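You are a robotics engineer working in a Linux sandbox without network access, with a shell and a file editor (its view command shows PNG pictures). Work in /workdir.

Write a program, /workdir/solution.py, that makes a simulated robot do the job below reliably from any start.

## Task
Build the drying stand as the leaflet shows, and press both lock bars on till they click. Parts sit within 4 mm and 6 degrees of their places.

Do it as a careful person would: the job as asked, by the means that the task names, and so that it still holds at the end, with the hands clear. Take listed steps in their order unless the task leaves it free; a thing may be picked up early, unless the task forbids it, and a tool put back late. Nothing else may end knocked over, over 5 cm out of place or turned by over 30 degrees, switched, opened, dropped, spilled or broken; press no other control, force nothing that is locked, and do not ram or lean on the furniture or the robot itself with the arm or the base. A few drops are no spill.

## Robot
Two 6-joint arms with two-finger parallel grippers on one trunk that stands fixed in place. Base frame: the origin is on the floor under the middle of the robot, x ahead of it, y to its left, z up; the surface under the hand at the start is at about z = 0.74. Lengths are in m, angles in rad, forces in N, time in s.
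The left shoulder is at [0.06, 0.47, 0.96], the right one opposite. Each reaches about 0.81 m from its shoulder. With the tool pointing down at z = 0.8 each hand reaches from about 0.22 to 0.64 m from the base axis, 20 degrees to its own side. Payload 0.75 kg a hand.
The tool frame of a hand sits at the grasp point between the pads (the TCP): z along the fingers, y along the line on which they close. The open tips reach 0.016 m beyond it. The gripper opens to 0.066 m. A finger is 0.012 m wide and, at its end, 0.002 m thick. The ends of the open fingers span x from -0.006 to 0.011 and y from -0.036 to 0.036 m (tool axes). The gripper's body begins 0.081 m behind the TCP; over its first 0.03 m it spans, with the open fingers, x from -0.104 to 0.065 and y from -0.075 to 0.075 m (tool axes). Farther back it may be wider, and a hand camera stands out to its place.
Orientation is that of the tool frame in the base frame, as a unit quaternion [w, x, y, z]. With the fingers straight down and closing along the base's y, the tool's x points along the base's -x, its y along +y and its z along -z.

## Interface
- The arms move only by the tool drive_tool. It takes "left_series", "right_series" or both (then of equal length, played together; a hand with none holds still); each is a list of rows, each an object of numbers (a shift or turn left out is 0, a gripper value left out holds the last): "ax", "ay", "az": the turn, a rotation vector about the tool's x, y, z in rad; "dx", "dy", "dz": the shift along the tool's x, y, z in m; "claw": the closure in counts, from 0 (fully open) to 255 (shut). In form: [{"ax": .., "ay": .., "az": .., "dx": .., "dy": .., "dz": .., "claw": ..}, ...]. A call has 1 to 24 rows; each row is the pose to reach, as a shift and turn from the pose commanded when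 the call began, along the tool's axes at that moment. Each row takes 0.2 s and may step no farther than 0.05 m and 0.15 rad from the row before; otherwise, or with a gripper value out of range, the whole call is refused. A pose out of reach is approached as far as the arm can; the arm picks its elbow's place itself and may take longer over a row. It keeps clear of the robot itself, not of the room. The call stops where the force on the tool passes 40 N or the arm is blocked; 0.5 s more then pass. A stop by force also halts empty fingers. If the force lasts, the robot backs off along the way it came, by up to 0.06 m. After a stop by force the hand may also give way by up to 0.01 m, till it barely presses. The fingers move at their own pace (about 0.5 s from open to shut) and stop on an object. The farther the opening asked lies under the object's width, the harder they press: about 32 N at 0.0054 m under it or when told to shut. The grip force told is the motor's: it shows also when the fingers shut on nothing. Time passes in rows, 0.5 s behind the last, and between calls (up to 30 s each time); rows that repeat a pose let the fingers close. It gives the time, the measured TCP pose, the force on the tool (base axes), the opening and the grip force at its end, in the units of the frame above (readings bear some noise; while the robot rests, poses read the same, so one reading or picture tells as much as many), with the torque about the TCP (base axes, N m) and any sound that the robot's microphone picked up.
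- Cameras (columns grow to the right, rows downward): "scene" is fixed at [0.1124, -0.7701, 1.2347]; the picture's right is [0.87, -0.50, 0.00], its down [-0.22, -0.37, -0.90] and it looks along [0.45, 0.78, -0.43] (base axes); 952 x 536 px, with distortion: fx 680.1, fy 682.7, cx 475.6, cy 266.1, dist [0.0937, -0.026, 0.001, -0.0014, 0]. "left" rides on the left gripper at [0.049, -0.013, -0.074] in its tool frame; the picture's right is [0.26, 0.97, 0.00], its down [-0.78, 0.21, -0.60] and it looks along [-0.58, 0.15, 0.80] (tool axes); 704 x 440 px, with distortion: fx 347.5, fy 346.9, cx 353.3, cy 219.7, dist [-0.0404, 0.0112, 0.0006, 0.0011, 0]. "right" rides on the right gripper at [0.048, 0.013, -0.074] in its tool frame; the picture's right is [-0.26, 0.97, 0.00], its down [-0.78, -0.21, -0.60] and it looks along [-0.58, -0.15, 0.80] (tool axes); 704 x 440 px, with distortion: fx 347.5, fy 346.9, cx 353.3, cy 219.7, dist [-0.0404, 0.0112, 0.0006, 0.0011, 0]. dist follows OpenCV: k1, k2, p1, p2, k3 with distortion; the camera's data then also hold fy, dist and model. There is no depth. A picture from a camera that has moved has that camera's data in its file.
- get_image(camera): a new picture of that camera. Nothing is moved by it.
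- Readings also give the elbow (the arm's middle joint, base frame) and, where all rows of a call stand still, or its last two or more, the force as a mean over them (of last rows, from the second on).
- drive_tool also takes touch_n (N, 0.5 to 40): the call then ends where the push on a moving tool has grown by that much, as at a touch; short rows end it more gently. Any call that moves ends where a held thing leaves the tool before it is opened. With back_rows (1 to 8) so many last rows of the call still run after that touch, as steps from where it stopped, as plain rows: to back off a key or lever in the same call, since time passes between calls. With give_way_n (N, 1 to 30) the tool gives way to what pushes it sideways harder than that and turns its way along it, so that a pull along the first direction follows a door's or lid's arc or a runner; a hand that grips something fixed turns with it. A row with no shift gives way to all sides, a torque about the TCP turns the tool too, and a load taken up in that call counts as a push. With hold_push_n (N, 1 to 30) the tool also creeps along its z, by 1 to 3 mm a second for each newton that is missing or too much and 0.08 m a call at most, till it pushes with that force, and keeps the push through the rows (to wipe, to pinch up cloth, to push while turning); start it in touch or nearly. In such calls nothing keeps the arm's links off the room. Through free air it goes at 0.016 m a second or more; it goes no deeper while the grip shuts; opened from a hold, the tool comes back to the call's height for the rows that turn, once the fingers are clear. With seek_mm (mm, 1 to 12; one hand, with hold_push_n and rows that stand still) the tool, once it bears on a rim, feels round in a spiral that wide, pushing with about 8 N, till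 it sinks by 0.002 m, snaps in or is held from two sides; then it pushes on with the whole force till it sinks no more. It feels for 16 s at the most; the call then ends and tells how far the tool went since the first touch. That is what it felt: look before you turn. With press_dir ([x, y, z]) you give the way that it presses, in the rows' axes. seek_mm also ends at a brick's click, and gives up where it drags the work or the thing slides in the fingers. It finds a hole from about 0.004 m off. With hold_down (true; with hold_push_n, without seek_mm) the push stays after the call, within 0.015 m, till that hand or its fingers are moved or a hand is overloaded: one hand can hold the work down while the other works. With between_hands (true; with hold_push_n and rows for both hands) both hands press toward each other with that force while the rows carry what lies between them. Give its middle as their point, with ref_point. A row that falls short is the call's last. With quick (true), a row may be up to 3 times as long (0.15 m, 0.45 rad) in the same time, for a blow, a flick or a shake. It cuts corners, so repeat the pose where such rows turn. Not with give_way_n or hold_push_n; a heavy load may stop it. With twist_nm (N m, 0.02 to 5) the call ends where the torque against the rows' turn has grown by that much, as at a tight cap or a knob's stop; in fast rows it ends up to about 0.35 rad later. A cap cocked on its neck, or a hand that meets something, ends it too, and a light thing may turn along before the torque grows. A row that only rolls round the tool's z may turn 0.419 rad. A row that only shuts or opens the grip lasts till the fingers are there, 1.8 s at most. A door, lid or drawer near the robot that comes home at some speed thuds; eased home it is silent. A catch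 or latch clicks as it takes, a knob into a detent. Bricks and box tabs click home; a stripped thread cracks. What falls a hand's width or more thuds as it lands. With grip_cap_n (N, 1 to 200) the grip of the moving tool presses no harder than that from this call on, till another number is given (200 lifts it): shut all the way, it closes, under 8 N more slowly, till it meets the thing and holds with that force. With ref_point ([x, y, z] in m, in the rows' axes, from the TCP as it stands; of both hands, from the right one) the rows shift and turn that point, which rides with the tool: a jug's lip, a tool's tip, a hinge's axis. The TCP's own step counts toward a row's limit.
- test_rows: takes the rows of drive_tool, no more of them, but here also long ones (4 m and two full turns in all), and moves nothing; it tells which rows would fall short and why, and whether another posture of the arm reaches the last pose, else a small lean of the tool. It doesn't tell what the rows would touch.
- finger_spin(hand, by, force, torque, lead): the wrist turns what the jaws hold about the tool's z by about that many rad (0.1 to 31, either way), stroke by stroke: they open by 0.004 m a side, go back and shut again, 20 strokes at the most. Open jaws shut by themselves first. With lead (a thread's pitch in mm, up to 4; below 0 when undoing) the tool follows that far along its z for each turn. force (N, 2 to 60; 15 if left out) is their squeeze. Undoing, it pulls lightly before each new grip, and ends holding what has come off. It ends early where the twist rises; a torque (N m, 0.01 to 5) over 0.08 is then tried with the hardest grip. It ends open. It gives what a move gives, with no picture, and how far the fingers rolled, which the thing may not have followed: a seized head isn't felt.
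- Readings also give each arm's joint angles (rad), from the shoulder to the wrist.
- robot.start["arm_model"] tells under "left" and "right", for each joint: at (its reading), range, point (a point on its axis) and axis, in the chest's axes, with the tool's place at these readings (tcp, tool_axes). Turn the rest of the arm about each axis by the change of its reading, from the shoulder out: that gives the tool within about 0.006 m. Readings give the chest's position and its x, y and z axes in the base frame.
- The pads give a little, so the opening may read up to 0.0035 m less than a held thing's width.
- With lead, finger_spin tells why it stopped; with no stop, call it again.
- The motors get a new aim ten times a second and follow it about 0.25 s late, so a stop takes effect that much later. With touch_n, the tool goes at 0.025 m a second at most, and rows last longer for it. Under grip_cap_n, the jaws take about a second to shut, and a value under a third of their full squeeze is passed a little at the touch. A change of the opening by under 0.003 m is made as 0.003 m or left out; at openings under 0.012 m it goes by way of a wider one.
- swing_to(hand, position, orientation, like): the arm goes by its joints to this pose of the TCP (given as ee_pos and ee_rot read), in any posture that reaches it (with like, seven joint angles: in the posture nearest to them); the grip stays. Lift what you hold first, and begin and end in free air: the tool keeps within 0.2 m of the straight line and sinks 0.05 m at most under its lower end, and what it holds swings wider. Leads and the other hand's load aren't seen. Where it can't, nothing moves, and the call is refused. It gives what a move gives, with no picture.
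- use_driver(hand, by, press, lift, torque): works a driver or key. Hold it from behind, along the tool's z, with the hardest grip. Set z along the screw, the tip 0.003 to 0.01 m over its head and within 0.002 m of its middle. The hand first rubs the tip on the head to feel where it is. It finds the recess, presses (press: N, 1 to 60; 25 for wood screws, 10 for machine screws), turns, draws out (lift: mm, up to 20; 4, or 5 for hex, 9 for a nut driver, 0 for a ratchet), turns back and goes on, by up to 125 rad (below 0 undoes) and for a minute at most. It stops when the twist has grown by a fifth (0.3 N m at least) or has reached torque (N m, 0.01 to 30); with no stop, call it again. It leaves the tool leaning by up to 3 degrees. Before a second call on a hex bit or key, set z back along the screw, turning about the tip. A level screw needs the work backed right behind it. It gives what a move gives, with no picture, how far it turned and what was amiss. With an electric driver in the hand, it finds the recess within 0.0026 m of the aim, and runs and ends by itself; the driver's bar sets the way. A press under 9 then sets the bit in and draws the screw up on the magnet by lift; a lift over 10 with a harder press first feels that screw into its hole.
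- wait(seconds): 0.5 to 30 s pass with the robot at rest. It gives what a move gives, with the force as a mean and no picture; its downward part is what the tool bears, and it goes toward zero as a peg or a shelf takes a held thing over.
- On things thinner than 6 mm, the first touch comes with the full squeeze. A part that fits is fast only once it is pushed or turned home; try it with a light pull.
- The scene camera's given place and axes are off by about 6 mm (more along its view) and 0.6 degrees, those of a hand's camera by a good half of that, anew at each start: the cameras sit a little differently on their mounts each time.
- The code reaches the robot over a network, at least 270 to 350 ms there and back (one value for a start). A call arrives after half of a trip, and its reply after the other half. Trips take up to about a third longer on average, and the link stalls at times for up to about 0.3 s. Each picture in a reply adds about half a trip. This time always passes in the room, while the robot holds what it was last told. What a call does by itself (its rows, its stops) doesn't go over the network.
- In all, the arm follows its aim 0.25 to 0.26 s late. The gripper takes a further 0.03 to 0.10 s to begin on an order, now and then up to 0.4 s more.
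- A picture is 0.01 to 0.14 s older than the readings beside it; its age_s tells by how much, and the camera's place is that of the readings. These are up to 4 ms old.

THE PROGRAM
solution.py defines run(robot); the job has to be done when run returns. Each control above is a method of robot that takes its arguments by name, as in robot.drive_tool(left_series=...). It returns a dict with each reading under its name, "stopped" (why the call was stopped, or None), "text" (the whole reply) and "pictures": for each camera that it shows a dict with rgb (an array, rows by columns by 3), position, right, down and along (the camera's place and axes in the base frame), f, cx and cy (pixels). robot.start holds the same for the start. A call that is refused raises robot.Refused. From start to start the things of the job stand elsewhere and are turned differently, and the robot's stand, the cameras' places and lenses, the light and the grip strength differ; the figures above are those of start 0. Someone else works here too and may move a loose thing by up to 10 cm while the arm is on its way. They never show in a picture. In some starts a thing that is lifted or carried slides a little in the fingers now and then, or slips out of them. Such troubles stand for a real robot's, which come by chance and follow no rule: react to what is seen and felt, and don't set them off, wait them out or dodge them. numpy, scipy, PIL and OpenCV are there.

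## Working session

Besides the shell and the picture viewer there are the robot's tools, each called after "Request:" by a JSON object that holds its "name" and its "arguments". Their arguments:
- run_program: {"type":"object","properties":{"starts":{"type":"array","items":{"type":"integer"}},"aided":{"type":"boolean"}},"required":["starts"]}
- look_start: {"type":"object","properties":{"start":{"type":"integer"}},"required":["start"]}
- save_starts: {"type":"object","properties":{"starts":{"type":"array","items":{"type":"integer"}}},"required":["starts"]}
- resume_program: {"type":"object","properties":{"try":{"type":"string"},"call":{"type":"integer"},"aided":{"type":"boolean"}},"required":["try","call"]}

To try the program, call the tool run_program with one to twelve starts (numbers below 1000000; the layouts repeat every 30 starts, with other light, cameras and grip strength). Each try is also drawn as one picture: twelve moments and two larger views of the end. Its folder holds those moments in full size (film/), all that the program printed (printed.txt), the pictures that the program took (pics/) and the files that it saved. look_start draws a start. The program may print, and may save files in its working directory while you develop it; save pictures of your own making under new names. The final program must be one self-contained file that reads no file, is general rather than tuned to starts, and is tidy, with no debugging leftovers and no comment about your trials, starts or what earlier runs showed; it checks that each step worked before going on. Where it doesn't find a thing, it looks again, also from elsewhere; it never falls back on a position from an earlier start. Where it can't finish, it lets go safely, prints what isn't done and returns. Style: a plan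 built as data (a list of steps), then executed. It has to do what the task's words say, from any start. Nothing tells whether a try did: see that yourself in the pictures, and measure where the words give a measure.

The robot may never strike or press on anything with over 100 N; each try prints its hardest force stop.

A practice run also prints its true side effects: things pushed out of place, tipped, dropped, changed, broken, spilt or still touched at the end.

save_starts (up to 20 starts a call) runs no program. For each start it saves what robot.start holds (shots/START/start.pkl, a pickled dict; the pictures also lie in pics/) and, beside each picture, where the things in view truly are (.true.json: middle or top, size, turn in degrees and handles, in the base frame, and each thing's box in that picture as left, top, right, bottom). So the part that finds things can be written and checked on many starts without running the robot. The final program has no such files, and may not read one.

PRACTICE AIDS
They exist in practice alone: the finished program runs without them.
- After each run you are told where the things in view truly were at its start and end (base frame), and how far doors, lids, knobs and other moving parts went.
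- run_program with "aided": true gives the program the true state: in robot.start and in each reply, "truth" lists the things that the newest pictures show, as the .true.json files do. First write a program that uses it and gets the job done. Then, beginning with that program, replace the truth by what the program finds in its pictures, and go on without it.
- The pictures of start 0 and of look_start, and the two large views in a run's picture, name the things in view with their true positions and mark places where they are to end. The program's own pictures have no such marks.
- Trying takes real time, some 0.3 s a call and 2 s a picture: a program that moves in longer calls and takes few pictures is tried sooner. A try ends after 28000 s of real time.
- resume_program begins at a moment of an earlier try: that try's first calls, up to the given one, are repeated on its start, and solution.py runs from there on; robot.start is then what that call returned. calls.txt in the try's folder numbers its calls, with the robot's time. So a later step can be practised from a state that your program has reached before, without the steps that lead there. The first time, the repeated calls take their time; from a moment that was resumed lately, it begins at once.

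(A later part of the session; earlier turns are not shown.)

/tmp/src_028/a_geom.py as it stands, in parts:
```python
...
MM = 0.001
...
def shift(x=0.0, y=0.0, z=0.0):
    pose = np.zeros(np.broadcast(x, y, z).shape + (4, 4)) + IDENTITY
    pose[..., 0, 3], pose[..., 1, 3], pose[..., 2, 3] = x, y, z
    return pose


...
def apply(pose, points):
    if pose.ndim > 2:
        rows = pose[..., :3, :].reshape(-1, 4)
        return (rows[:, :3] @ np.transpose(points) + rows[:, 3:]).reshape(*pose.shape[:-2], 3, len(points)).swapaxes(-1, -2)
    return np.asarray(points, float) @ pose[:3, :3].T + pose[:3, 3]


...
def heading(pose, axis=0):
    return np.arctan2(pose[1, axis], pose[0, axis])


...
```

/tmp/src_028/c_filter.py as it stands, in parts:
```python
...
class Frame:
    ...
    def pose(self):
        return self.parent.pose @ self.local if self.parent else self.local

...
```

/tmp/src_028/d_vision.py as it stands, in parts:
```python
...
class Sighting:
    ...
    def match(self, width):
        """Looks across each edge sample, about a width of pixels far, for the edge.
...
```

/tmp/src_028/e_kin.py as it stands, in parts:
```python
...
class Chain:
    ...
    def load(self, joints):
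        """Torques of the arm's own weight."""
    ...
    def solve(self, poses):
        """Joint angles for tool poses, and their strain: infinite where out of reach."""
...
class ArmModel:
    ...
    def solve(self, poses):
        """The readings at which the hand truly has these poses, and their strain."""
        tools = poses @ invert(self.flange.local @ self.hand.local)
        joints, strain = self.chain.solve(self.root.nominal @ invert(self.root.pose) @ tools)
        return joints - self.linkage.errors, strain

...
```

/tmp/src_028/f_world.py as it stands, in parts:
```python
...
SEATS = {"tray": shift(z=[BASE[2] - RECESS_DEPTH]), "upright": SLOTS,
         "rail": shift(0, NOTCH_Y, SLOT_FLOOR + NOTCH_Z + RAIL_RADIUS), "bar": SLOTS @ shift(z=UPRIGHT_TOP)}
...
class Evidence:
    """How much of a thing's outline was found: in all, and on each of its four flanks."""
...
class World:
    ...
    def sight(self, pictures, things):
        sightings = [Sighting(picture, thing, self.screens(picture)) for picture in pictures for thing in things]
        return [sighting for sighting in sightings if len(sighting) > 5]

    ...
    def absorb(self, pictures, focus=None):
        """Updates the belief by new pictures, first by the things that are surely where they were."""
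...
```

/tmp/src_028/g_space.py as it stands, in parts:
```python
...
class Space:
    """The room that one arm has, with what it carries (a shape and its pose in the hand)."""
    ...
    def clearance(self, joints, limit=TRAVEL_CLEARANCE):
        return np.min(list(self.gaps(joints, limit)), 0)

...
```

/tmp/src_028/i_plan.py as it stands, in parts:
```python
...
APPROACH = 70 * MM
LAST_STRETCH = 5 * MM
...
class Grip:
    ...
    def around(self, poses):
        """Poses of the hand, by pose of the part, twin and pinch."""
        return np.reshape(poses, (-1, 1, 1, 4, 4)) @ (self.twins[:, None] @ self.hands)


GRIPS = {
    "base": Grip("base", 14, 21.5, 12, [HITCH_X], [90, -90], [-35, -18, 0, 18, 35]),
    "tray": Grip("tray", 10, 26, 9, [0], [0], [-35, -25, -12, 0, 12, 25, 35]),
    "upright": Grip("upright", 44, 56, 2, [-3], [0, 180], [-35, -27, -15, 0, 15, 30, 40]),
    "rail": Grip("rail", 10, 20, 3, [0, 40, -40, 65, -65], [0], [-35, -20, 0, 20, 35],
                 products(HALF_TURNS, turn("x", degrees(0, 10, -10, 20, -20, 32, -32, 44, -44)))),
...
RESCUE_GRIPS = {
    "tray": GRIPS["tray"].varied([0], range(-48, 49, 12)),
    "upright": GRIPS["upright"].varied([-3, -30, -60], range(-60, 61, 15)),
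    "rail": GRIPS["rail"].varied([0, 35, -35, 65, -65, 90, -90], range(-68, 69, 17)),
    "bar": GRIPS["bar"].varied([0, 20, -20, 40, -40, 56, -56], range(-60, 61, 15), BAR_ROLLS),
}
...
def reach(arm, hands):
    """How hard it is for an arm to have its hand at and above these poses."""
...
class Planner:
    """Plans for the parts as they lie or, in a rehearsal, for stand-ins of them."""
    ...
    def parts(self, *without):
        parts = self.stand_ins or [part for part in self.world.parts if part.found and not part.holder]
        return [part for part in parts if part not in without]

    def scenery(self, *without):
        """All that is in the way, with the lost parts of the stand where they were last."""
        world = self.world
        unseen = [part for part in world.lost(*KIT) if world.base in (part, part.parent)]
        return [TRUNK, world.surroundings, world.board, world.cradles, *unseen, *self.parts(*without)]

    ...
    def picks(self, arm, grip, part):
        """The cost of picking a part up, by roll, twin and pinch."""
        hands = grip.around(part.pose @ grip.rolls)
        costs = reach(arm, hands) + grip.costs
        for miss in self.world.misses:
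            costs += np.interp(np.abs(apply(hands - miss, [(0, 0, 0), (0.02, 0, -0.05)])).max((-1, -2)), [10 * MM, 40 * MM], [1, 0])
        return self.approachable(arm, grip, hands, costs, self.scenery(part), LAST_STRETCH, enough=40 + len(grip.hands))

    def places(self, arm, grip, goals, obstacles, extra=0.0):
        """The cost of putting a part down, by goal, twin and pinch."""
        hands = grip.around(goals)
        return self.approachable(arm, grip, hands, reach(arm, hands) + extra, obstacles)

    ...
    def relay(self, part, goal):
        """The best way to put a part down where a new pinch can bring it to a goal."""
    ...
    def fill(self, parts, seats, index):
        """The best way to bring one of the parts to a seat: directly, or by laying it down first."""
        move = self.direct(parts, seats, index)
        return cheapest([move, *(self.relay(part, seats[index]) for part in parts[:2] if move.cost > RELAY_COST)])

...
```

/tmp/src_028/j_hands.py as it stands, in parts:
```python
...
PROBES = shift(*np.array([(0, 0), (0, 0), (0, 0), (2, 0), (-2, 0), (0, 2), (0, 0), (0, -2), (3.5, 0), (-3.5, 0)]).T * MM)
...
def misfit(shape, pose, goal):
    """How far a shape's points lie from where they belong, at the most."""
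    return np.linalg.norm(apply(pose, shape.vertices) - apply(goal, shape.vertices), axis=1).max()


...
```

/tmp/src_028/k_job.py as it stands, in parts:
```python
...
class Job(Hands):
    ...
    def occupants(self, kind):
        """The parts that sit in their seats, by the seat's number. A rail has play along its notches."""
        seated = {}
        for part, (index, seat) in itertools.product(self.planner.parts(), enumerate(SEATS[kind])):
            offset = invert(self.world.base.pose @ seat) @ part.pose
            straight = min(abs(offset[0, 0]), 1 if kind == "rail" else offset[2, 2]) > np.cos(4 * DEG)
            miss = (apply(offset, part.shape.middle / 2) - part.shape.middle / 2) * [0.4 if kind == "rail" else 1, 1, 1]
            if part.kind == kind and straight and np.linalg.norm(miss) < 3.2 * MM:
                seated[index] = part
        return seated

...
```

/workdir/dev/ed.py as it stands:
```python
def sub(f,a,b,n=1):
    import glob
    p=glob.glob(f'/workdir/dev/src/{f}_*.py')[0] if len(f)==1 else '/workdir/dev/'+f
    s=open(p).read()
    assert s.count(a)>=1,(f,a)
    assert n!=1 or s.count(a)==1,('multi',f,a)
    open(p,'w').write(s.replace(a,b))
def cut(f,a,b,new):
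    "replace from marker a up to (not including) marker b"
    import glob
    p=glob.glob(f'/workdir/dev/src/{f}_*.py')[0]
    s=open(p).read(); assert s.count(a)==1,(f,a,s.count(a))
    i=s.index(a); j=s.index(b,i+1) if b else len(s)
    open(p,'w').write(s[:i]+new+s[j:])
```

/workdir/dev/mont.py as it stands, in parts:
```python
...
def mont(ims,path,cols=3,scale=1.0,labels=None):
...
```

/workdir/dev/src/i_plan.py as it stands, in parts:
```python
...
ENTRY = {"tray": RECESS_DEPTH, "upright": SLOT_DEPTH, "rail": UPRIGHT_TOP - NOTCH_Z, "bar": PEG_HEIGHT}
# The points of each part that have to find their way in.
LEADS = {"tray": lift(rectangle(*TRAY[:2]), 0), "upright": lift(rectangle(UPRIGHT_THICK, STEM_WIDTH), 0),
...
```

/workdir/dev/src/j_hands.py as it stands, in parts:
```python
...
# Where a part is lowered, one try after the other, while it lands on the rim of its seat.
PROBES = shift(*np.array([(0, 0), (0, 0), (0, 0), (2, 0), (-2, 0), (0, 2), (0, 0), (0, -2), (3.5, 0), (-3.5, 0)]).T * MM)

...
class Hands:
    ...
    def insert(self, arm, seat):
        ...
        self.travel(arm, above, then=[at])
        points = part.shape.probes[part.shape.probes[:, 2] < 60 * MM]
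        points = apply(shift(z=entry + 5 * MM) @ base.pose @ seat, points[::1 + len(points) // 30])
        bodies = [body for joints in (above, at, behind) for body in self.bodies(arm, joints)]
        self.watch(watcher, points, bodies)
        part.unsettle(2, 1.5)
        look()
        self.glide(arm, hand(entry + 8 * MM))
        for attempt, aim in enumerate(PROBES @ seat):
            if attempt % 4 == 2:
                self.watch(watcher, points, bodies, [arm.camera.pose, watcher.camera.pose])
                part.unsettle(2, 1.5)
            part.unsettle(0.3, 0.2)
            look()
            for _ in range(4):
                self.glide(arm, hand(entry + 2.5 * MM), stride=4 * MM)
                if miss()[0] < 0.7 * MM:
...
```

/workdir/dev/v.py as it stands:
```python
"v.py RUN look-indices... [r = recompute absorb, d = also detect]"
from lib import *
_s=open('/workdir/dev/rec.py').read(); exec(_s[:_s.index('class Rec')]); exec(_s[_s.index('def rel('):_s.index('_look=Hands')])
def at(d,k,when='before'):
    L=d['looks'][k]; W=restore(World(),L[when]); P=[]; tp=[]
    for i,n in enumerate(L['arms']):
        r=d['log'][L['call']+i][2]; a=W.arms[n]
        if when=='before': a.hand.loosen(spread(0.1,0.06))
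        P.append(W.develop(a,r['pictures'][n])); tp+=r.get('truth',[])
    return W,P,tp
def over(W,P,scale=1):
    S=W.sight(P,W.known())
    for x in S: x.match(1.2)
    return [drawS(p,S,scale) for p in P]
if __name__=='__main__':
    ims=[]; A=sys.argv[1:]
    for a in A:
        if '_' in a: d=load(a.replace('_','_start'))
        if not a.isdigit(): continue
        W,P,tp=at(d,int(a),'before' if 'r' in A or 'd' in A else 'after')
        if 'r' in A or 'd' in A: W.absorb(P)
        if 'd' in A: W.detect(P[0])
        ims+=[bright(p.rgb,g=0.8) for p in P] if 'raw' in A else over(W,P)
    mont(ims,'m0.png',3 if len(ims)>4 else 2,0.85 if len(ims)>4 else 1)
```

```bash
cd /workdir/dev && cat src/d_vision.py src/c_filter.py
```

```text
# --------------------------------------------------------------------------
# Pictures, and matching outlines to them
# --------------------------------------------------------------------------

COLOUR_AXES = np.array([[0.4, 0.4, 0.2], [1.2, -1.2, 0.0], [0.5, 0.5, -1.0]], np.float32)
BOARD_TINT = np.array([0.86, 1.0, 1.11])


class Picture:
    """A picture with its lens, its camera's frame and how well each pixel fits each colour."""

    def __init__(self, data, camera):
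        self.camera = camera
        self.focal = np.array([data["f"], data.get("fy", data["f"])])
        self.centre = np.array([data["cx"], data["cy"]])
        self.dist = np.array(data.get("dist", np.zeros(5)), float)
        self.rgb = cv2.GaussianBlur(np.asarray(data["rgb"], np.float32), (0, 0), 0.7)
        self.size = np.array(self.rgb.shape[1::-1])
        self.colours = {}

    def classify(self, grey):
        """Colour maps, balanced by the colour that the board has in this picture."""
        balanced = self.rgb * (80 * BOARD_TINT / grey).astype(np.float32)
        red, green, blue = cv2.split(balanced)
        high, low = np.maximum(np.maximum(red, green), blue), np.minimum(np.minimum(red, green), blue)
        teal = step(((green - red) / (green + 15) - np.interp(green, [90, 170], [0.27, 0.14]).astype(np.float32)) / 0.025)
        warmth = (red - blue) / (high + 15)
        neutral = step((0.14 - (high - low) / (high + 1)) / 0.02)
        self.colours = {
            "teal": teal,
            "wood": step((warmth - 0.22) / 0.04) * step(((red - green) / (red + 15) - 0.06) / 0.02),
            "white": neutral * step((low - 105) / 8),
            "shaded white": neutral * (0.65 * step((low - 52) / 5) + 0.35 * step((low - 105) / 8)),
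            "grey": step((-0.06 - warmth) / 0.025) * (1 - teal) * step((high - 45) / 5) * step((140 - high) / 8),
            "dark": step((52 - high) / 5) * step((16 - high + low) / 3),
        }

    def likeness(self, thing):
        """The colour map that best tells a thing from what is around it."""
        if thing.parent and thing.shape is SHAPES["upright"]:
            return self.colours["shaded white"]
        if thing.parent or thing.shape is not SHAPES["rail"]:
            return self.colours[thing.shape.colour]
        distance = np.linalg.norm(thing.pose[:3, 3] - self.camera.pose[:3, 3])
        width = int(1.3 ** np.ceil(np.log(5 * RAIL_RADIUS * self.focal[0] / distance) / np.log(1.3)))
        if width not in self.colours:
            self.colours[width] = self.colours["wood"] * (0.25 + 0.75 * ridges(self.rgb[..., 0].copy(), width))
        return self.colours[width]

    def project(self, points):
        """Pixels of world points, and their depths."""
        seen = apply(invert(self.camera.pose), points)
        depth = seen[..., 2]
        x, y = np.moveaxis(seen[..., :2] / np.maximum(depth, 1e-3)[..., None], -1, 0)
        k1, k2, p1, p2, k3 = self.dist
        square = np.minimum(x * x + y * y, 2.0)
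        radial = 1 + square * (k1 + square * (k2 + square * k3))
        bent = np.stack([x * radial + 2 * p1 * x * y + p2 * (square + 2 * x * x),
                         y * radial + p1 * (square + 2 * y * y) + 2 * p2 * x * y], -1)
        return bent * self.focal + self.centre, depth

    def slopes(self, points):
        """Pixels of world points, and how they change as the points shift."""
        pixels, depth = self.project(points[:, None] + np.r_[np.zeros((1, 3)), np.eye(3) * 1e-5])
        return pixels[:, 0], (pixels[:, 1:] - pixels[:, :1]).transpose(0, 2, 1) / 1e-5, depth[:, 0]

    def holds(self, pixels, border=4):
        return ((pixels > border) & (pixels < self.size - 1 - border)).all(-1)


def sample(image, pixels):
    """Interpolated values at a two-dimensional array of pixels; zero outside."""
    return cv2.remap(image, np.clip(pixels, -9, 9999).astype(np.float32), None, cv2.INTER_LINEAR)


def ridges(light, width):
    """How clearly each pixel is part of a bright strip that is under this wide."""
    rise = cv2.morphologyEx(light, cv2.MORPH_TOPHAT, np.ones((width | 1,) * 2, np.uint8))
    return np.clip(rise / (light + 10) / 0.15, 0, 1)


def cover(points, eye, thing):
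    """At what share of the way from each point to the eye a thing is last met; zero where it is not."""
    shape, into, shares = thing.shape, invert(thing.pose), np.zeros(len(points))
    starts, end = apply(into, points), apply(into, eye)
    near = np.linalg.norm(np.cross(unit(starts - end), shape.middle - end), axis=1) < shape.radius + shape.margin
    if near.any():
        normals, offsets = shape.planes[..., :3], shape.planes[..., 3] - shape.margin + 0.3 * MM
        first = np.tensordot(starts[near], normals, (1, 2)) + offsets
        rate = normals @ end + offsets - first
        share = -first / np.where(np.abs(rate) < 1e-9, 1e-9, rate)
        enter = np.where(rate <= -1e-9, share, 0).max(-1)
        leave = np.where(rate > -1e-9, share, 1).min(-1)
        shares[near] = np.where(np.maximum(enter, 0) < np.minimum(leave, 1), leave, 0).max(-1)
    return shares


def hidden(points, eye, things):
    """Which points have a solid between them and the eye."""
    blocked = np.zeros(len(points), bool)
    for thing in things:
        blocked[~blocked] = cover(points[~blocked], eye, thing) > 0
    return blocked


class Sighting:
    """The edges of one thing that one picture should show."""

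    def __init__(self, picture, thing, solids, border=4, spacing=4.0):
        self.picture, self.thing, self.colour = picture, thing, picture.likeness(thing)
        pose, eye = thing.pose, picture.camera.pose[:3, 3]
        point, tangent, within, beyond, shade, ends, rank = thing.shape.outline(apply(invert(pose), eye))
        pixels, slopes, depth = picture.slopes(apply(pose, point))
        slopes = slopes @ pose[:3, :3]
        run = np.einsum("nij,nj->ni", slopes, tangent)
        across = np.einsum("ni,nij->nj", unit(run[:, ::-1] * [1, -1]), slopes)
        width_in, width_out = np.abs(dot(across, within)), np.abs(dot(across, beyond))
        keep = (depth > 10 * MM) & picture.holds(pixels, border)
        keep &= rank * spacing < np.linalg.norm(run, axis=1) * SAMPLE_STEP
        keep &= np.maximum(width_in, width_out) > 3.0
        others = [solid for solid in solids if solid is not thing] + ([] if thing.shape.margin else [thing])
        keep[keep] = ~hidden(apply(pose, point[keep]), eye, others)
        # A face seen edge-on merges with its neighbour's edge.
        sliver = np.where(beyond.any(1), np.minimum(width_in, width_out), np.inf) <= 3.0
        swap = (sliver & (width_out > width_in))[:, None]
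        self.points, self.tangents = point[keep], tangent[keep]
        self.within = np.where(swap, beyond, within)[keep]
        self.ends = (ends | sliver)[keep]
        self.brighter = np.where(sliver, 0, shade @ pose[2, :3])[keep]
        self.trust = np.where(sliver, 1 / (1 + 0.3 * np.minimum(width_in, width_out) ** 2), 1)[keep]
        self.found = np.zeros(len(self.points))

    def __len__(self):
        return len(self.points)

    def lay_out(self):
        """Pixels, outward normals and pixel motion for a twist in the thing's axes."""
        pose = self.thing.pose
        pixels, slopes, _ = self.picture.slopes(apply(pose, self.points))
        slopes = slopes @ pose[:3, :3]
        normals = unit(np.einsum("nij,nj->ni", slopes, self.tangents)[:, ::-1] * [1, -1])
        normals *= -np.sign(np.einsum("ni,nij,nj->n", normals, slopes, self.within))[:, None]
        return pixels, normals, np.concatenate([slopes, np.cross(self.points[:, None], slopes)], -1)

    def match(self, width):
        """Looks across each edge sample, about a width of pixels far, for the edge.
        Gives the information matrix and vector for the thing's twist."""
        pixels, normals, motion = self.lay_out()
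        reach = int(np.ceil(2.5 * width)) + 3
        offsets = np.arange(-reach, reach + 1.0)
        line = pixels[:, None] + offsets[None, :, None] * normals[:, None]
        side = (normals[:, ::-1] * [1.3, -1.3])[:, None]
        rgb = sum(sample(self.picture.rgb, line + k * side) for k in (-1, 0, 1)) / 3
        colour = sample(self.colour, line)
        change = (rgb[:, 2:] - rgb[:, :-2]) @ COLOUR_AXES.T
        strength = np.linalg.norm(change, axis=-1)
        before, middle, after = strength[:, :-2], strength[:, 1:-1], strength[:, 2:]
        peak = (middle >= before) & (middle > after) & self.picture.holds(line[:, 2:-2], 2)
        place = offsets[2:-2] + np.clip(0.5 * (after - before) / (2 * middle - before - after + 1e-6), -0.5, 0.5)
        contrast = middle / (rgb[:, 2:-2].mean(-1) + 30)
        inside, outside = colour[:, :-4], colour[:, 4:]
        darkens = change[:, 1:-1, 0] * self.brighter[:, None] < 0.25 * middle
        fits = np.where(self.ends[:, None], (0.15 + 0.85 * inside) * (1 - 0.7 * outside),
                        (0.15 + 0.85 * np.maximum(inside, outside)) * np.where(darkens, 1, 0.1))
        quality = peak * fits * contrast ** 3 / (contrast ** 3 + 0.1 ** 3)
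        score = quality * np.exp(-0.5 * (place / width) ** 2)
        rows = np.arange(len(self))
        best = (score * np.sqrt(contrast)).argmax(1)
        miss, score = place[rows, best], score[rows, best]
        self.found = score / (score + 0.12)
        weight = self.found * self.trust * np.minimum(contrast[rows, best] / 0.2, 1) / max(width, 1.2) ** 2
        # The last column lets a bright or dark outline swell as a whole.
        slope = np.c_[np.einsum("ni,nij->nj", normals, motion), np.where(self.ends, 1, np.sign(self.brighter.round(1)))]
        matrix, vector = slope.T @ (slope * weight[:, None]), slope.T @ (weight * miss)
        swell = matrix[:6, 6] / (matrix[6, 6] + 1 / 0.35 ** 2)
        matrix, vector = matrix[:6, :6] - np.outer(swell, matrix[6, :6]), vector[:6] - swell * vector[6]
        # Errors that all samples share do not average out.
        damping = 1 / (1 + weight.sum() / 60)
        return matrix * damping, vector * damping


def search(belief, sightings, rows, rng):
    """Moves the belief, along what the given rows leave open, to where the
    colours within and beyond the outlines agree best with the pictures."""
    covariance = rows @ belief.cov @ rows.T + 1e-12 * np.eye(len(rows))
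    modes = belief.cov @ rows.T @ np.linalg.inv(np.linalg.cholesky(covariance)).T
    layers = []
    for sighting in sightings:
        pixels, normals, motion = (array[sighting.ends] for array in sighting.lay_out())
        if len(pixels) > 5:
            pick = slice(None, None, 1 + len(pixels) // 90)
            moves = motion[pick] @ sighting.thing.rows(sighting.picture.camera) @ modes
            layers.append((sighting.colour, pixels[pick], normals[pick], moves))
    if not layers:
        return
    moves = np.concatenate([layer[3].reshape(-1, len(rows)) for layer in layers])
    best, scatter = np.zeros(len(rows)), np.eye(len(rows)) * 1.5
    for count in [1500] + [400] * 7:
        width = np.sqrt(dot(moves @ scatter, moves).mean())
        if width < 2.0:
            break
        tries = rng.multivariate_normal(best, scatter, count, method="cholesky")
        tries[0] = best
        score = -0.5 * dot(tries, tries)
        for colour, pixels, normals, motion in layers:
            moved = pixels + np.tensordot(tries, motion, (1, 2))
            for gap in (2.0, np.clip(0.5 * width, 3.0, 9.0)):
                within, beyond = sample(colour, moved - gap * normals), sample(colour, moved + gap * normals)
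                score += 0.5 * (within * (1.2 - beyond) - 0.2 * beyond).sum(1)
        elite = tries[np.argsort(-score)[:25]]
        best, scatter = elite[0], np.cov(elite.T) * 1.2 + 1e-9 * np.eye(len(rows))
    seen = np.linalg.inv(np.eye(len(rows)) + moves.T @ moves / len(moves) * 10)
    belief.mean = belief.mean + modes @ best
    belief.cov = belief.cov - modes @ (np.eye(len(rows)) - seen) @ modes.T


def refine(belief, prior, sightings, widths):
    """Iterated Kalman update from a prior (mean, covariance) by the edges."""
    mean, covariance = prior
    posterior = covariance
    for width in widths:
        matrix, vector = np.zeros_like(covariance), np.zeros_like(mean)
        for sighting in sightings:
            part, pull = sighting.match(width)
            rows = sighting.thing.rows(sighting.picture.camera)
            matrix += rows.T @ part @ rows
            vector += rows.T @ pull
        posterior = np.linalg.solve(np.eye(len(mean)) + covariance @ matrix, covariance)
        belief.mean = mean + posterior @ (vector + matrix @ (belief.mean - mean))
    belief.cov = (posterior + posterior.T) / 2


# --------------------------------------------------------------------------
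# The filter: a tree of frames with uncertain poses
# --------------------------------------------------------------------------

class Belief:
    """Mean and covariance of all frames' deviations from their nominal poses."""

    def __init__(self):
        self.mean = np.zeros(0)
        self.cov = np.zeros((0, 0))

    @property
    def state(self):
        return self.mean.copy(), self.cov.copy()

    @state.setter
    def state(self, state):
        self.mean, self.cov = state[0].copy(), state[1].copy()

    def extend(self, covariance):
        count = len(covariance)
        block = slice(len(self.mean), len(self.mean) + count)
        self.mean = np.pad(self.mean, (0, count))
        self.cov = np.pad(self.cov, (0, count))
        self.cov[block, block] = covariance
        return block

    def substitute(self, block, rows):
        """Makes a block's errors the given linear function of all errors."""
        change = np.eye(len(self.mean))
        change[block] = rows
        self.cov = change @ self.cov @ change.T

    def measure(self, rows, misses, variances):
        gain = self.cov @ rows.T @ np.linalg.inv(rows @ self.cov @ rows.T + np.diag(variances))
        self.mean = self.mean + gain @ misses
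        self.cov = self.cov - gain @ rows @ self.cov
        self.cov = (self.cov + self.cov.T) / 2


class Frame:
    """A frame in its parent (or the world): nominal pose times an estimated twist."""

    def __init__(self, belief, nominal, covariance=np.zeros((0, 0)), parent=None, shape=None):
        self.belief = belief
        self.nominal = nominal
        self.parent = parent
        self.shape = shape
        self.block = belief.extend(covariance)
        self.basis = np.eye(6, len(covariance))

    @property
    def local(self):
        return self.nominal @ from_twist(self.basis @ self.belief.mean[self.block])

    @property
    def pose(self):
        return self.parent.pose @ self.local if self.parent else self.local

    def jacobian(self):
        """The frame's twist about the world's origin for each entry of the belief."""
        rows = self.parent.jacobian() if self.parent else np.zeros((6, len(self.belief.mean)))
        rows[:, self.block] += adjoint(self.pose) @ self.basis
        return rows

    def rows(self, other=None):
        """The same along its own axes, against another frame."""
        return adjoint(invert(self.pose)) @ (self.jacobian() - (other.jacobian() if other else 0))

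    def doubt(self, other=None):
        rows = self.rows(other)
        return rows @ self.belief.cov @ rows.T

    def attach(self, parent):
        """Rides with another parent from now on."""
        pose = self.pose
        self.belief.substitute(self.block, self.rows(parent))
        self.parent = parent
        self.put(pose)

    def put(self, pose, covariance=None):
        """Sets the pose; with a covariance, all that was known of it is forgotten."""
        self.nominal = invert(self.parent.pose) @ pose if self.parent else pose
        self.belief.mean[self.block] = 0
        if covariance is not None:
            self.belief.substitute(self.block, 0)
            self.loosen(covariance)

    def loosen(self, covariance):
        self.belief.cov[self.block, self.block] += covariance
```

```bash
cd /workdir/dev && cat > /tmp/t.py <<'E'
from v import *
d=load('028_start13')
for k in [57,58,59,60,61,62,65,66,73,74]:
    W,P,tp=at(d,k,'after'); rail=W.parts[6]
    S=W.sight(P,[rail]); nominal=rail.nominal; offs=np.arange(-20,21,1)*MM
    tips=np.concatenate([[],*(np.abs(s.tangents[:,0]) for s in S)])<0.5
    if tips.sum()<1: print(k,'none'); continue
    sh=[]
    for o in offs:
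        rail.nominal=nominal@shift(o)
        for s in S: s.match(1.2)
        sh.append(np.concatenate([s.found for s in S])[tips].mean())
    print(k,tips.sum(),' '.join('%d'%(x*10) if abs(o)>1e-6 else '[%d]'%(x*10) for x,o in zip(sh,offs)))
E
python - < /tmp/t.py; grep -n "RAIL\|CAP" src/b_shapes.py | head -20
```

```text
57 9 0 0 0 0 0 0 2 2 0 0 2 2 3 2 2 0 0 0 1 2 [3] 4 6 4 3 2 0 0 0 0 0 0 0 0 0 0 0 0 0 0 0
58 8 0 1 6 7 4 0 0 0 0 0 0 2 6 3 1 4 6 4 0 1 [2] 2 0 0 0 1 0 1 0 0 2 1 3 2 2 1 1 0 1 0 0
59 none
60 13 0 0 0 0 0 0 0 1 1 0 0 1 1 1 1 1 1 2 2 3 [3] 3 1 1 1 0 0 0 0 0 0 2 4 4 3 2 2 0 0 0 0
61 15 1 0 1 1 1 1 1 1 0 1 1 1 1 1 1 2 1 1 1 2 [3] 3 1 1 1 0 0 0 0 0 0 3 5 5 4 2 1 0 0 0 0
62 17 1 1 1 0 0 1 1 1 1 1 1 0 1 1 1 0 1 1 1 2 [3] 3 2 1 2 1 0 0 0 0 0 2 4 5 5 3 2 0 0 0 0
65 15 1 1 2 1 1 1 1 1 1 0 0 0 0 0 0 0 0 0 0 1 [2] 3 3 1 0 0 0 0 0 1 3 5 6 5 4 3 3 2 2 1 1
66 16 0 1 2 2 1 1 1 1 0 0 0 0 0 0 1 1 1 1 1 2 [3] 3 1 0 0 0 0 0 1 2 5 6 5 3 2 2 2 2 2 2 3
73 15 1 1 0 0 1 0 0 0 0 1 1 0 0 0 1 2 3 3 2 1 [2] 1 0 0 0 0 1 2 4 4 3 2 1 1 0 0 0 0 0 0 0
74 17 0 0 0 0 0 0 0 1 1 0 0 0 0 0 1 2 2 3 3 1 [3] 2 0 0 0 0 1 1 3 3 3 2 1 1 1 0 0 0 0 0 0
20:RAIL_RADIUS = 5 * MM
203:    shape = Shape("wood").rod(-110 * MM, 110 * MM, RAIL_RADIUS)
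```

```bash
cd /workdir/dev && python - <<'E'
from ed import *
sub('j','''PROBES = shift(*np.array([(0, 0), (0, 0), (0, 0), (2, 0), (-2, 0), (0, 2), (0, 0), (0, -2), (3.5, 0), (-3.5, 0)]).T * MM)''',
'''PROBES = np.array([(0, 0), (0, 0), (0, 0), (2, 0), (-2, 0), (0, 2), (0, 0), (0, -2), (3.5, 0), (-3.5, 0)]) * MM''')
sub('j','''        for attempt, aim in enumerate(PROBES @ seat):''','''        for attempt, aim in enumerate(shift(PROBES[:, 0] * PLAY.get(part.kind, 1), PROBES[:, 1]) @ seat):''')
sub('i','''# The points of each part that have to find their way in.''','''# How much more play than usual a part has along the base.
PLAY = {"rail": 2.7}
# The points of each part that have to find their way in.''')
sub('k','''[0.4 if kind == "rail" else 1, 1, 1]''','''[1 / PLAY.get(kind, 1), 1, 1]''')
sub('k''',''' A rail has play along its notches."""''','''"""''') if False else None
E
sed -i 's/ A rail has play along its notches\."""/"""/' src/k_job.py; cat lib.py | head -40; python v.py 028_10 67 028_12 85 028_13 92
```

```text
import glob, os, sys, pickle, json, time
os.environ.setdefault('OPENBLAS_NUM_THREADS','1')
for _f in sorted(glob.glob(os.path.dirname(os.path.abspath(__file__))+'/src/[a-x]_*.py')): exec(compile(open(_f).read(),_f,'exec'))
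from mont import mont
np.set_printoptions(suppress=True,linewidth=200,precision=4)
def camT(p):
    u,s,vt=np.linalg.svd(np.array([p['right'],p['down'],p['along']]).T); T=shift(*p['position']); T[:3,:3]=u@vt; return T
KIND={'bamboo stand base':'base','drip tray':'tray','stand upright':'upright','bamboo rail':'rail','lock bar':'bar','stand parts board':'board'}
def true_poses(th):
    out={}
    for t in th:
        k=KIND.get(t['name'])
        if not k: continue
        T=shift(*t['centre'])@turn('z',t['yaw']*DEG)
        if k=='upright': T=shift(*t['centre'])@turn('y',np.pi/2)@shift(z=-0.0815)
        elif k=='board': T=shift(*t['centre'][:2],0.746)
        elif k!='rail': T=T@shift(z=-t['size'][2]/2)
        out[(k,tuple(t['centre']))]=(k,T)
    return list(out.values())
def drawS(pic,S,scale=1):
    im=cv2.resize(np.clip(pic.rgb,0,255).astype(np.uint8),None,fx=scale,fy=scale,interpolation=cv2.INTER_CUBIC)
    for s in S:
        if s.picture is not pic or not len(s): continue
        u,n,_=s.lay_out(); f=getattr(s,'found',np.zeros(len(u)))
        for a,b in zip((u+0.5)*scale-0.5,f):
            if abs(a).max()<5000: cv2.circle(im,(int(a[0]*8),int(a[1]*8)),7,(255,0,255) if b>0.5 else (255,255,0),-1,cv2.LINE_AA,3)
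    return im
def wire(im,pic,frames,scale=1,col=(0,255,0)):
    for f in frames:
        u,z=pic.project(apply(f.pose,f.shape.probes))
        for a in ((u+0.5)*scale-0.5)[(z>0.01)&pic.holds(u,0)]: cv2.circle(im,(int(a[0]*8),int(a[1]*8)),8,col,-1,cv2.LINE_AA,3)
    return im
def bright(rgb,scale=1,g=0.6): return cv2.resize(np.clip(255*(np.asarray(rgb)/255.)**g,0,255).astype(np.uint8),None,fx=scale,fy=scale,interpolation=cv2.INTER_CUBIC)
def q_of(r,h): return np.delete(np.array(r[h+'_joint angles']),2)
def shot_truth(s):
    th={}
    for f in glob.glob(f'/workdir/shots/{s}/pics/*.true.json'):
        j=json.load(open(f)); j=j if isinstance(j,list) else j.get('things',j)
        for t in j: th[(t['name'],tuple(t['centre']))]=t
    return true_poses(th.values())
```

View /workdir/dev/m0.png

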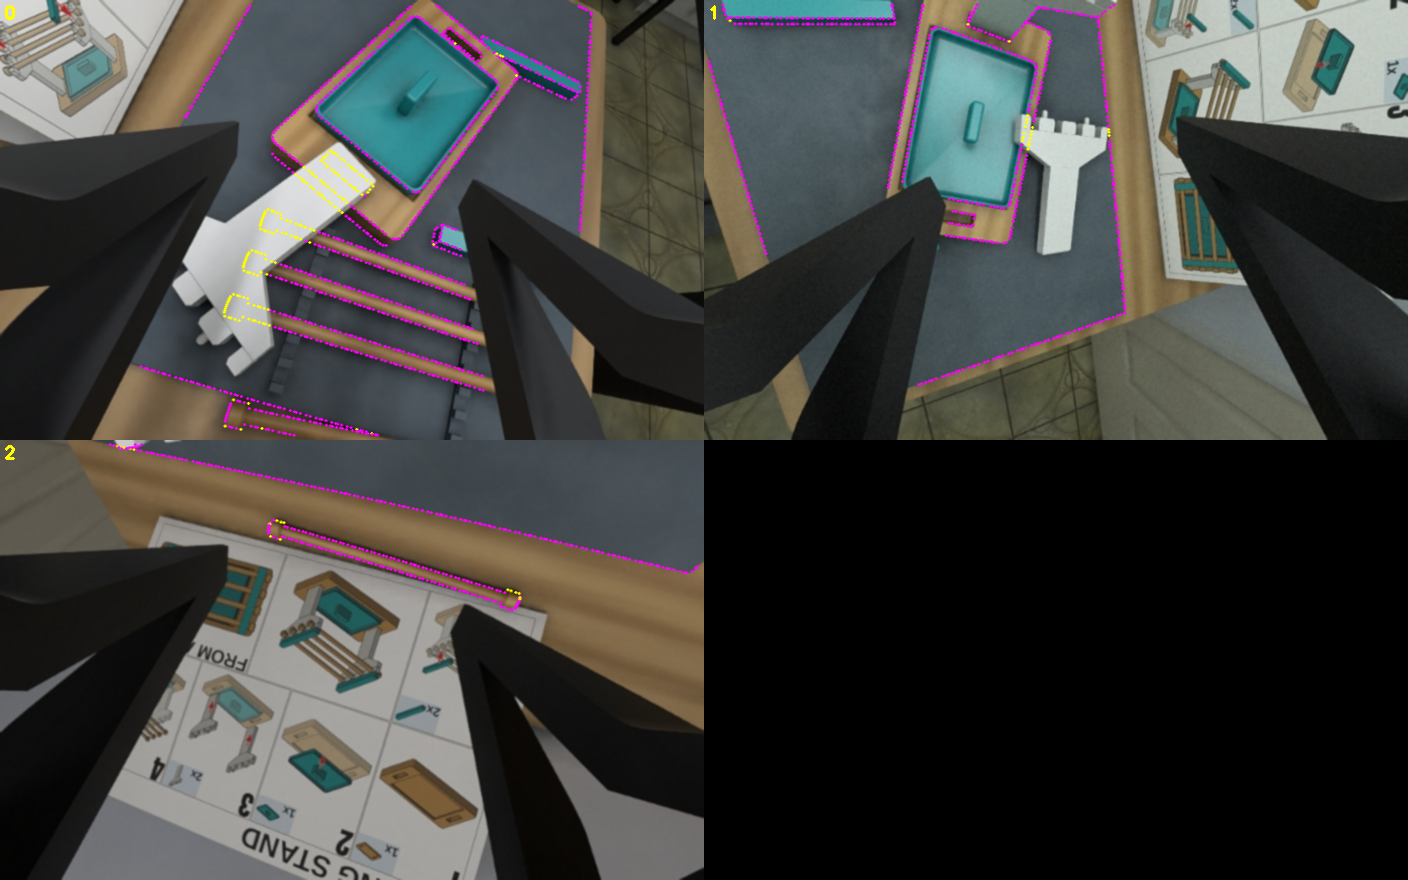

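```bash
cd /workdir/dev && . ./evs.sh; ev ../runs/028_start10 225 256 150 | grep -v glide; cat > /tmp/t.py <<'E'
from v import *
for run,ks in [('028_start10',[68]),('028_start12',[86]),('028_start13',[92])]:
  d=load(run)
  for k in ks:
    W,P,tp=at(d,k,'after'); PL=Planner(W)
    part=[p for p in W.parts if p.astray and p.found][0]
    print(run,part.kind,'\n',part.pose.round(3), 'board',W.board.pose[:3,3], heading(W.board.pose))
    grip=RESCUE_GRIPS[part.kind]
    for arm in PL.arms:
        hands=grip.around(part.pose@grip.rolls); c=reach(arm,hands)+grip.costs
        print(arm.name,'reachable',np.isfinite(c).sum(),'of',c.size,'min',c.min(), 'picks',np.isfinite(PL.picks(arm,grip,part)).sum())
        H=hands.reshape(-1,4,4); cf=c.ravel()
        for i in np.argsort(cf)[:min(6,np.isfinite(cf).sum())]:
            out=[]
            for back in (LAST_STRETCH,APPROACH/2,APPROACH):
                j,s=arm.solve(H[i]@shift(z=-back))
                g={getattr(o,'kind',n):Space(arm,[o],grip.opening).clearance(j,10*MM)[0] for n,o in enumerate(PL.scenery(part))}
                m=min(g,key=g.get); out.append('%s %.1f %s'%(m,g[m]*1e3,'' if np.isfinite(s) else 'INF'))
            print('  %.1f'%cf[i],H[i,:3,3].round(3),H[i,:3,2].round(2),out)
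E
python - < /tmp/t.py; grep -n "def surroundings_shape" -A22 src/b_shapes.py; grep -n "def stretch" -A8 src/e_kin.py
```

```text
c225 L62 t818   look r 0.9s   LOST:upright
c229 L63 t832   look l 1.0s   LOST:upright
c229 L64 t832   FOUND tri upright[49. 96. 40.][-9.  8.]
c231 L64 t843   look l 0.6s   LOST:upright
c235 L65 t857   look r 1.1s   LOST:upright
c238 L66 t870   look r 0.8s   LOST:upright
c238 L67 t870   FOUND tri upright[48. 96. 41.][-9.  9.]
c241 L67 t883   look l 0.8s   LOST:upright
c243 L68 t890   look l 0.4s   LOST:upright
c246 L69 t902   look r 1.0s   LOST:upright
c248 L70 t911   look r 1.4s rai6:0.41/68 rai7:0.54/91 rai8:0.41/83 rai9:0.48/99  LOST:upright
c251 L71 t926   look r 0.9s rai6:0.50/92 rai8:0.32/41 rai9:0.44/64  LOST:upright
c251 L72 t926   FOUND tri upright[ 52. 101.  45.][-8.  6.]
c253 L72 t935   look r 0.9s rai9:0.45/44  LOST:upright
c256 L73 t947   look l 0.9s   LOST:upright
249:def surroundings_shape():
250-    """The table, and the room left to the leaflet behind the board and to what lies beside it."""
251-    shape = Shape().box((-300, 700), (-900, 900), (-200, -6))
252-    shape.box((-150, 400), (360, 900), (-6, 62)).box((-150, 400), (-900, -420), (-6, 60))
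253-    leaflet = [(222, -6), (380, 275), (700, 275), (700, -6)]
254-    return shape.solid(np.array([(x, y, z) for x, z in leaflet for y in (-400, 400)]) * MM)
255-
256-
257-SHAPES = {"base": base_shape(), "tray": tray_shape(), "upright": upright_shape(), "rail": rail_shape(),
258-          "bar": Shape("teal").block(BAR), "board": board_shape()}
259-
260-
261-class Body:
262-    """A shape at a given pose."""
263-
264-    def __init__(self, shape, pose, kind=None):
265-        self.shape, self.pose, self.kind = shape, pose, kind
266-        self.astray = False
267-
268-
269-TRUNK = Body(trunk_shape(), IDENTITY)
270-
271-
23:def stretch(span):
24-    """The strain of having the wrist this far from the shoulder."""
25-    return np.interp(span, [0.52, 0.565, 0.592, 0.6], [0, 0.5, 3, 9], right=np.inf)
26-
27-
28-class Chain:
29-    """Kinematics of one arm, elbow up and wrist bent forward; side is 1 on the right."""
30-
31-    def __init__(self, side):Traceback (most recent call last):
  File "<stdin>", line 6, in <module>
IndexError: list index out of range
```

```bash
cd /workdir/dev && cat > /tmp/t2.py <<'E'
from v import *
d=load('028_start10'); ims=[]
for k in [64,67,72]:
    W,P,tp=at(d,k,'before'); part=[p for p in W.parts if p.astray][0]
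    print(k,part.found,apply(part.pose,part.shape.middle),[(t['centre'],t['size'],t['yaw']) for t in tp if 'upright' in t['name']])
    ims+=over(W,P); pose=part.pose
    S=W.absorb(P,part); v=Evidence(S,part); print(' ',part.found,v.share,v.shares,v.counts,v.likely,misfit(part.shape,part.pose,pose))
    part.found=True; ims+=over(W,P)
mont(ims,'m0.png',2,0.9)
E
python - < /tmp/t2.py
```

```text
64 False [0.6099 0.0712 0.7742] [([0.615, 0.076, 0.772], [0.012, 0.13, 0.165], -171.0), ([0.639, -0.272, 0.752], [0.012, 0.13, 0.165], -8.0)]
  False 0.0 [0. 0. 0. 0.] [0. 0. 0. 0.] False 4.3428920103448285e-05
67 False [0.609  0.0712 0.7749] [([0.615, 0.076, 0.772], [0.012, 0.13, 0.165], -171.0), ([0.639, -0.272, 0.752], [0.012, 0.13, 0.165], -8.0)]
  False 0.0 [0. 0. 0. 0.] [0. 0. 0. 0.] False 4.127839088516965e-05
72 False [0.6118 0.0762 0.7795] [([0.615, 0.076, 0.772], [0.012, 0.13, 0.165], -171.0), ([0.639, -0.272, 0.752], [0.012, 0.13, 0.165], -8.0)]
  False 0.0 [0. 0. 0. 0.] [0. 0. 0. 0.] False 1.5562118034728273e-05
```

View /workdir/dev/m0.png

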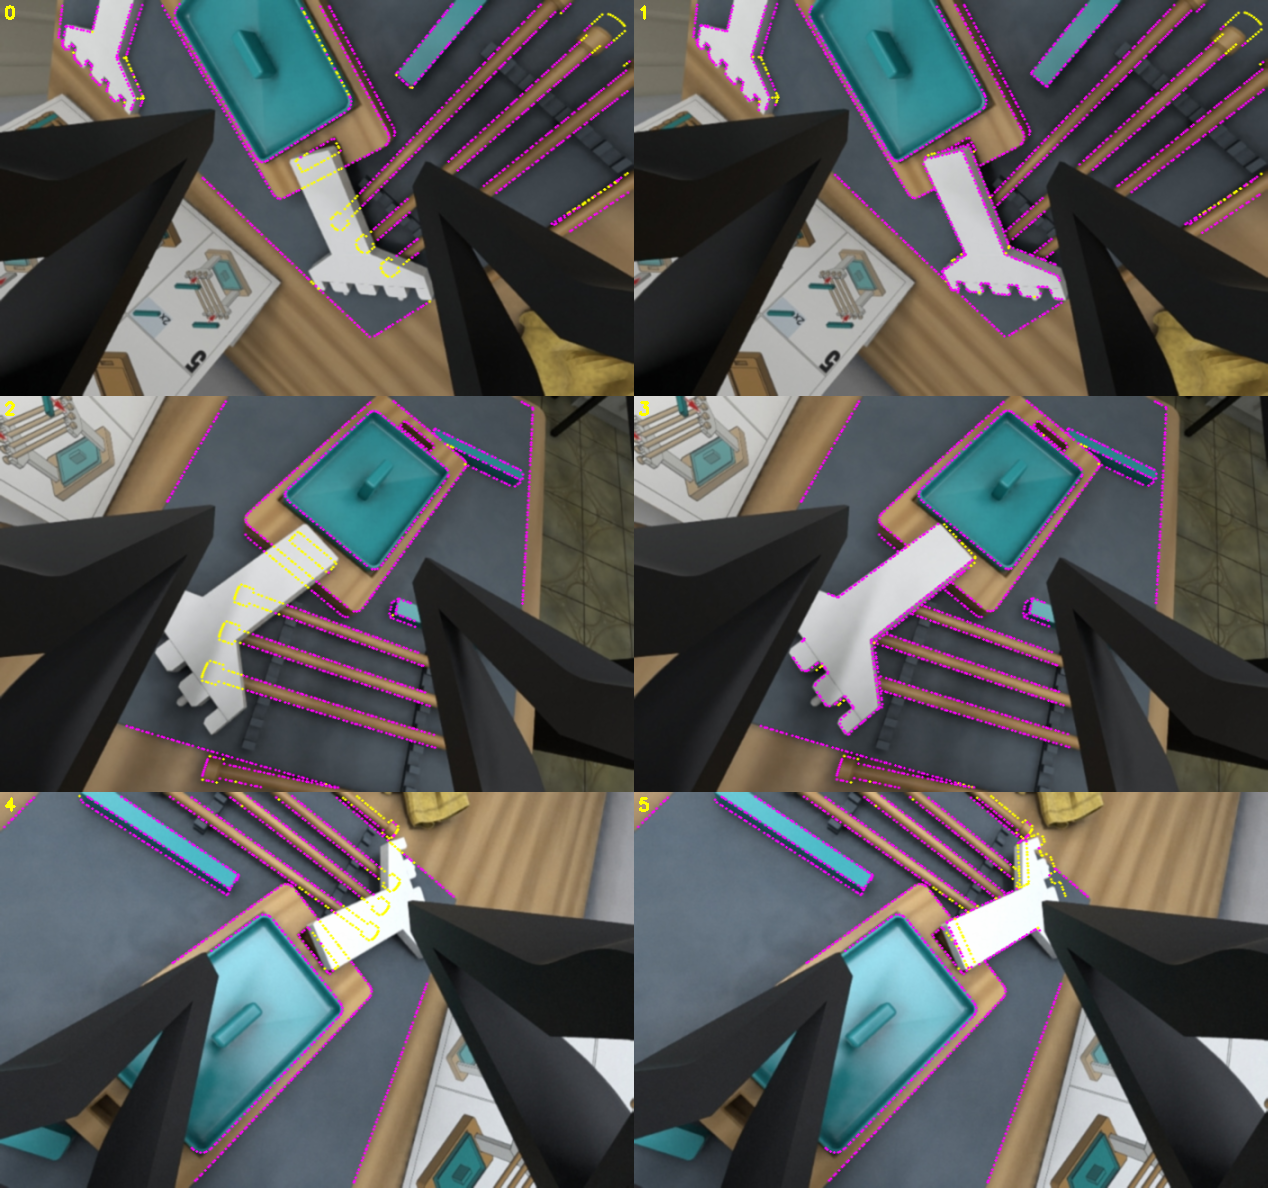

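```bash
cd /workdir/dev && sed -i "s/\[68\]/[67]/; s/part=\[p for p in W.parts if p.astray and p.found\]\[0\]/part=[p for p in W.parts if p.astray][0]; part.found=True/" /tmp/t.py && python - < /tmp/t.py
```

```text
028_start10 upright 
 [[-0.209 -0.825  0.524  0.568]
 [-0.044  0.544  0.838  0.005]
 [-0.977  0.152 -0.15   0.787]
 [ 0.     0.     0.     1.   ]] board [ 0.5201 -0.0907  0.746 ] 0.0006762303407424797
left reachable 0 of 108 min inf picks 0
right reachable 2 of 108 min 3.837205731642792 picks 1
  3.8 [0.576 0.016 0.791] [ 0.35  0.7  -0.62] ['tray -11.0 ', 'tray 5.8 ', 'None 10.0 ']
  4.4 [0.578 0.019 0.795] [ 0.35  0.7  -0.62] ['base 5.1 ', 'None 10.0 ', 'None 10.0 ']
028_start12 upright 
 [[-0.265 -0.946  0.187  0.619]
 [ 0.127  0.158  0.979 -0.247]
 [-0.956  0.283  0.078  0.761]
 [ 0.     0.     0.     1.   ]] board [ 0.5258 -0.0895  0.746 ] 0.013629562157914747
left reachable 0 of 108 min inf picks 0
right reachable 0 of 108 min inf picks 0
028_start13 rail 
 [[ 0.038 -0.999  0.     0.714]
 [ 0.999  0.038  0.     0.125]
 [-0.     0.     1.     0.75 ]
 [ 0.     0.     0.     1.   ]] board [0.4641 0.063  0.746 ] 0.020661717040784497
left reachable 2 of 1134 min 6.811420116960939 picks 0
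  6.8 [0.71  0.222 0.758] [ 0.65 -0.32 -0.69] ['1 -24.3 ', '1 -4.0 ', 'None 10.0 ']
  6.9 [0.709 0.218 0.759] [ 0.65 -0.32 -0.69] ['1 -24.0 ', '1 -4.0 ', 'upright 3.7 ']
right reachable 0 of 1134 min inf picks 0
```

```bash
cd /workdir/runs && for r in 015 018 020 021 022 023; do for d in ${r}_start*; do n=$(grep -c "not between" $d/printed.txt); if [ $n -gt 0 ] || ! grep -q "stand is built" $d/printed.txt; then echo "$d drops=$n $(grep 'not between' $d/printed.txt | sed 's/.*: the //; s/ is not.*//' | tr '\n' ' ') | $(tail -1 $d/printed.txt | cut -c1-70) | $(grep -c 'no hand' $d/printed.txt)"; fi; done; done
```

```text
015_start100 drops=0  |                                                                        | 0
015_start115 drops=2 rail rail  |                                                                        | 0
015_start119 drops=1 tray  |                                                                        | 0
015_start90 drops=1 bar  |                                                                        | 0
015_start96 drops=0  |                                                                        | 10
018_start120 drops=1 upright  |                                                                        | 0
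018_start121 drops=1 bar  |                                                                        | 0
018_start132 drops=2 upright rail  |                                                                        | 0
018_start142 drops=1 rail  |                                                                        | 0
018_start144 drops=1 upright  |                                                                        | 0
018_start147 drops=2 tray upright  |                                                                        | 0
020_start138 drops=0  |                                                                        | 8
020_start145 drops=1 rail  |                                                                        | 0
020_start149 drops=1 upright  |                                                                        | 0
021_start156 drops=1 bar  |                                                                        | 0
022_start163 drops=1 rail  |                                                                        | 0
022_start167 drops=0  |                                                                        | 3
022_start171 drops=0  |                                                                        | 5
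023_start149 drops=1 upright  |                                                                        | 0
023_start171 drops=1 rail  |                                                                        | 2
023_start177 drops=2 upright rail  |                                                                        | 0
023_start181 drops=1 rail  |                                                                        | 0
```

```bash
cd /workdir/runs && for d in 015_start100 015_start96 018_start120 018_start121 018_start132 018_start142 018_start144 018_start147 020_start138 022_start167 022_start171 023_start171 023_start177 023_start181 023_start149; do echo "== $d: $(grep -a -E 'Not done|stand is built' $d/printed.txt | cut -c1-100)"; done; for d in 020_start138 022_start167 022_start171 023_start171; do echo $d; sort $d/printed.txt | uniq -c | sort -rn | head -5 | cut -c1-150; done
```

```text
== 015_start100: Not done: learn the right arm's errors
== 015_start96: Not done: stand upright 2 in its slot; lay rail 1 into its notches; lay rail 2 into its notches; lay
== 018_start120: The stand is built, and both lock bars have clicked.
== 018_start121: The stand is built, and both lock bars have clicked.
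== 018_start132: The stand is built, and both lock bars have clicked.
== 018_start142: Not done: lay rail 4 into its notches; set lock bar 2 on its pegs; press both lock bars till they cl
== 018_start144: Not done: lay rail 4 into its notches
== 018_start147: The stand is built, and both lock bars have clicked.
== 020_start138: Not done: lay the tray into the base
== 022_start167: Not done: find the base; lay the tray into the base; stand upright 1 in its slot; stand upright 2 in
== 022_start171: Not done: lay the tray into the base; stand upright 1 in its slot; stand upright 2 in its slot; lay 
== 023_start171: Not done: lay rail 4 into its notches; set lock bar 1 on its pegs; set lock bar 2 on its pegs; press
== 023_start177: The stand is built, and both lock bars have clicked.
== 023_start181: The stand is built, and both lock bars have clicked.
== 023_start149: The stand is built, and both lock bars have clicked.
020_start138
      8 lay the tray into the base: no hand can bring the tray to its place
      1 Not done: lay the tray into the base
      1                                                                                                                                               
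022_start167
      3 stand upright 2 in its slot: no hand can bring the upright to its place
      1 bring the base within reach of both hands: the base is not where it was
      1 Not done: find the base; lay the tray into the base; stand upright 1 in its slot; stand upright 2 in its slot; lay rail 1 into its notches; la
      1                                                                                                                                               
022_start171
      5 lay the tray into the base: no hand can bring the tray to its place
      1 lay the tray into the base: the right arm was stopped in row 18 (right hand): the force on the tool passed its limit at 51 N (the readings are
      1 Not done: lay the tray into the base; stand upright 1 in its slot; stand upright 2 in its slot; lay rail 1 into its notches; lay rail 2 into i
      1                                                                                                                                               
023_start171
      6 lay rail 4 into its notches: the rail is not where it was
      2 lay rail 4 into its notches: no hand can bring the rail to its place
      1 lay rail 4 into its notches: the rail is not between the fingers
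      1 forced shake after 2
      1 Not done: lay rail 4 into its notches; set lock bar 1 on its pegs; set lock bar 2 on its pegs; press both lock bars till they click; look the 
```

```bash
cd /workdir/dev && cat > /tmp/t3.py <<'E'
from v import *
d=load('028_start10')
W,P,tp=at(d,67,'after'); PL=Planner(W)
part=[p for p in W.parts if p.astray][0]; part.found=True
grip=RESCUE_GRIPS[part.kind]; arm=W.arms['right']
pk=PL.picks(arm,grip,part); print(np.argwhere(np.isfinite(pk)))
spots,costs=PL.spots(part,12*MM); print(len(spots))
pl=PL.places(arm,grip,spots,PL.scenery(part),pk.min((0,1))); print(np.isfinite(pl).sum())
seats=W.base.pose@SEATS['upright']
for i in (0,1):
    print(i,[np.isfinite(PL.places(a,GRIPS['upright'],seats[i],PL.scenery(part))).sum() for a in PL.arms], PL.relay(part,seats[i]).cost)
other=[p for p in W.parts if p.kind=='upright' and p is not part][0]
print([PL.fill([other],seats,i).cost for i in (0,1)])
E
python - < /tmp/t3.py
```

```text
[[ 0  0 36]]
7
0
0 [np.int64(0), np.int64(4)] inf
1 [np.int64(0), np.int64(7)] inf
[np.float64(3.961780500475012), np.float64(3.430632385747039)]
```

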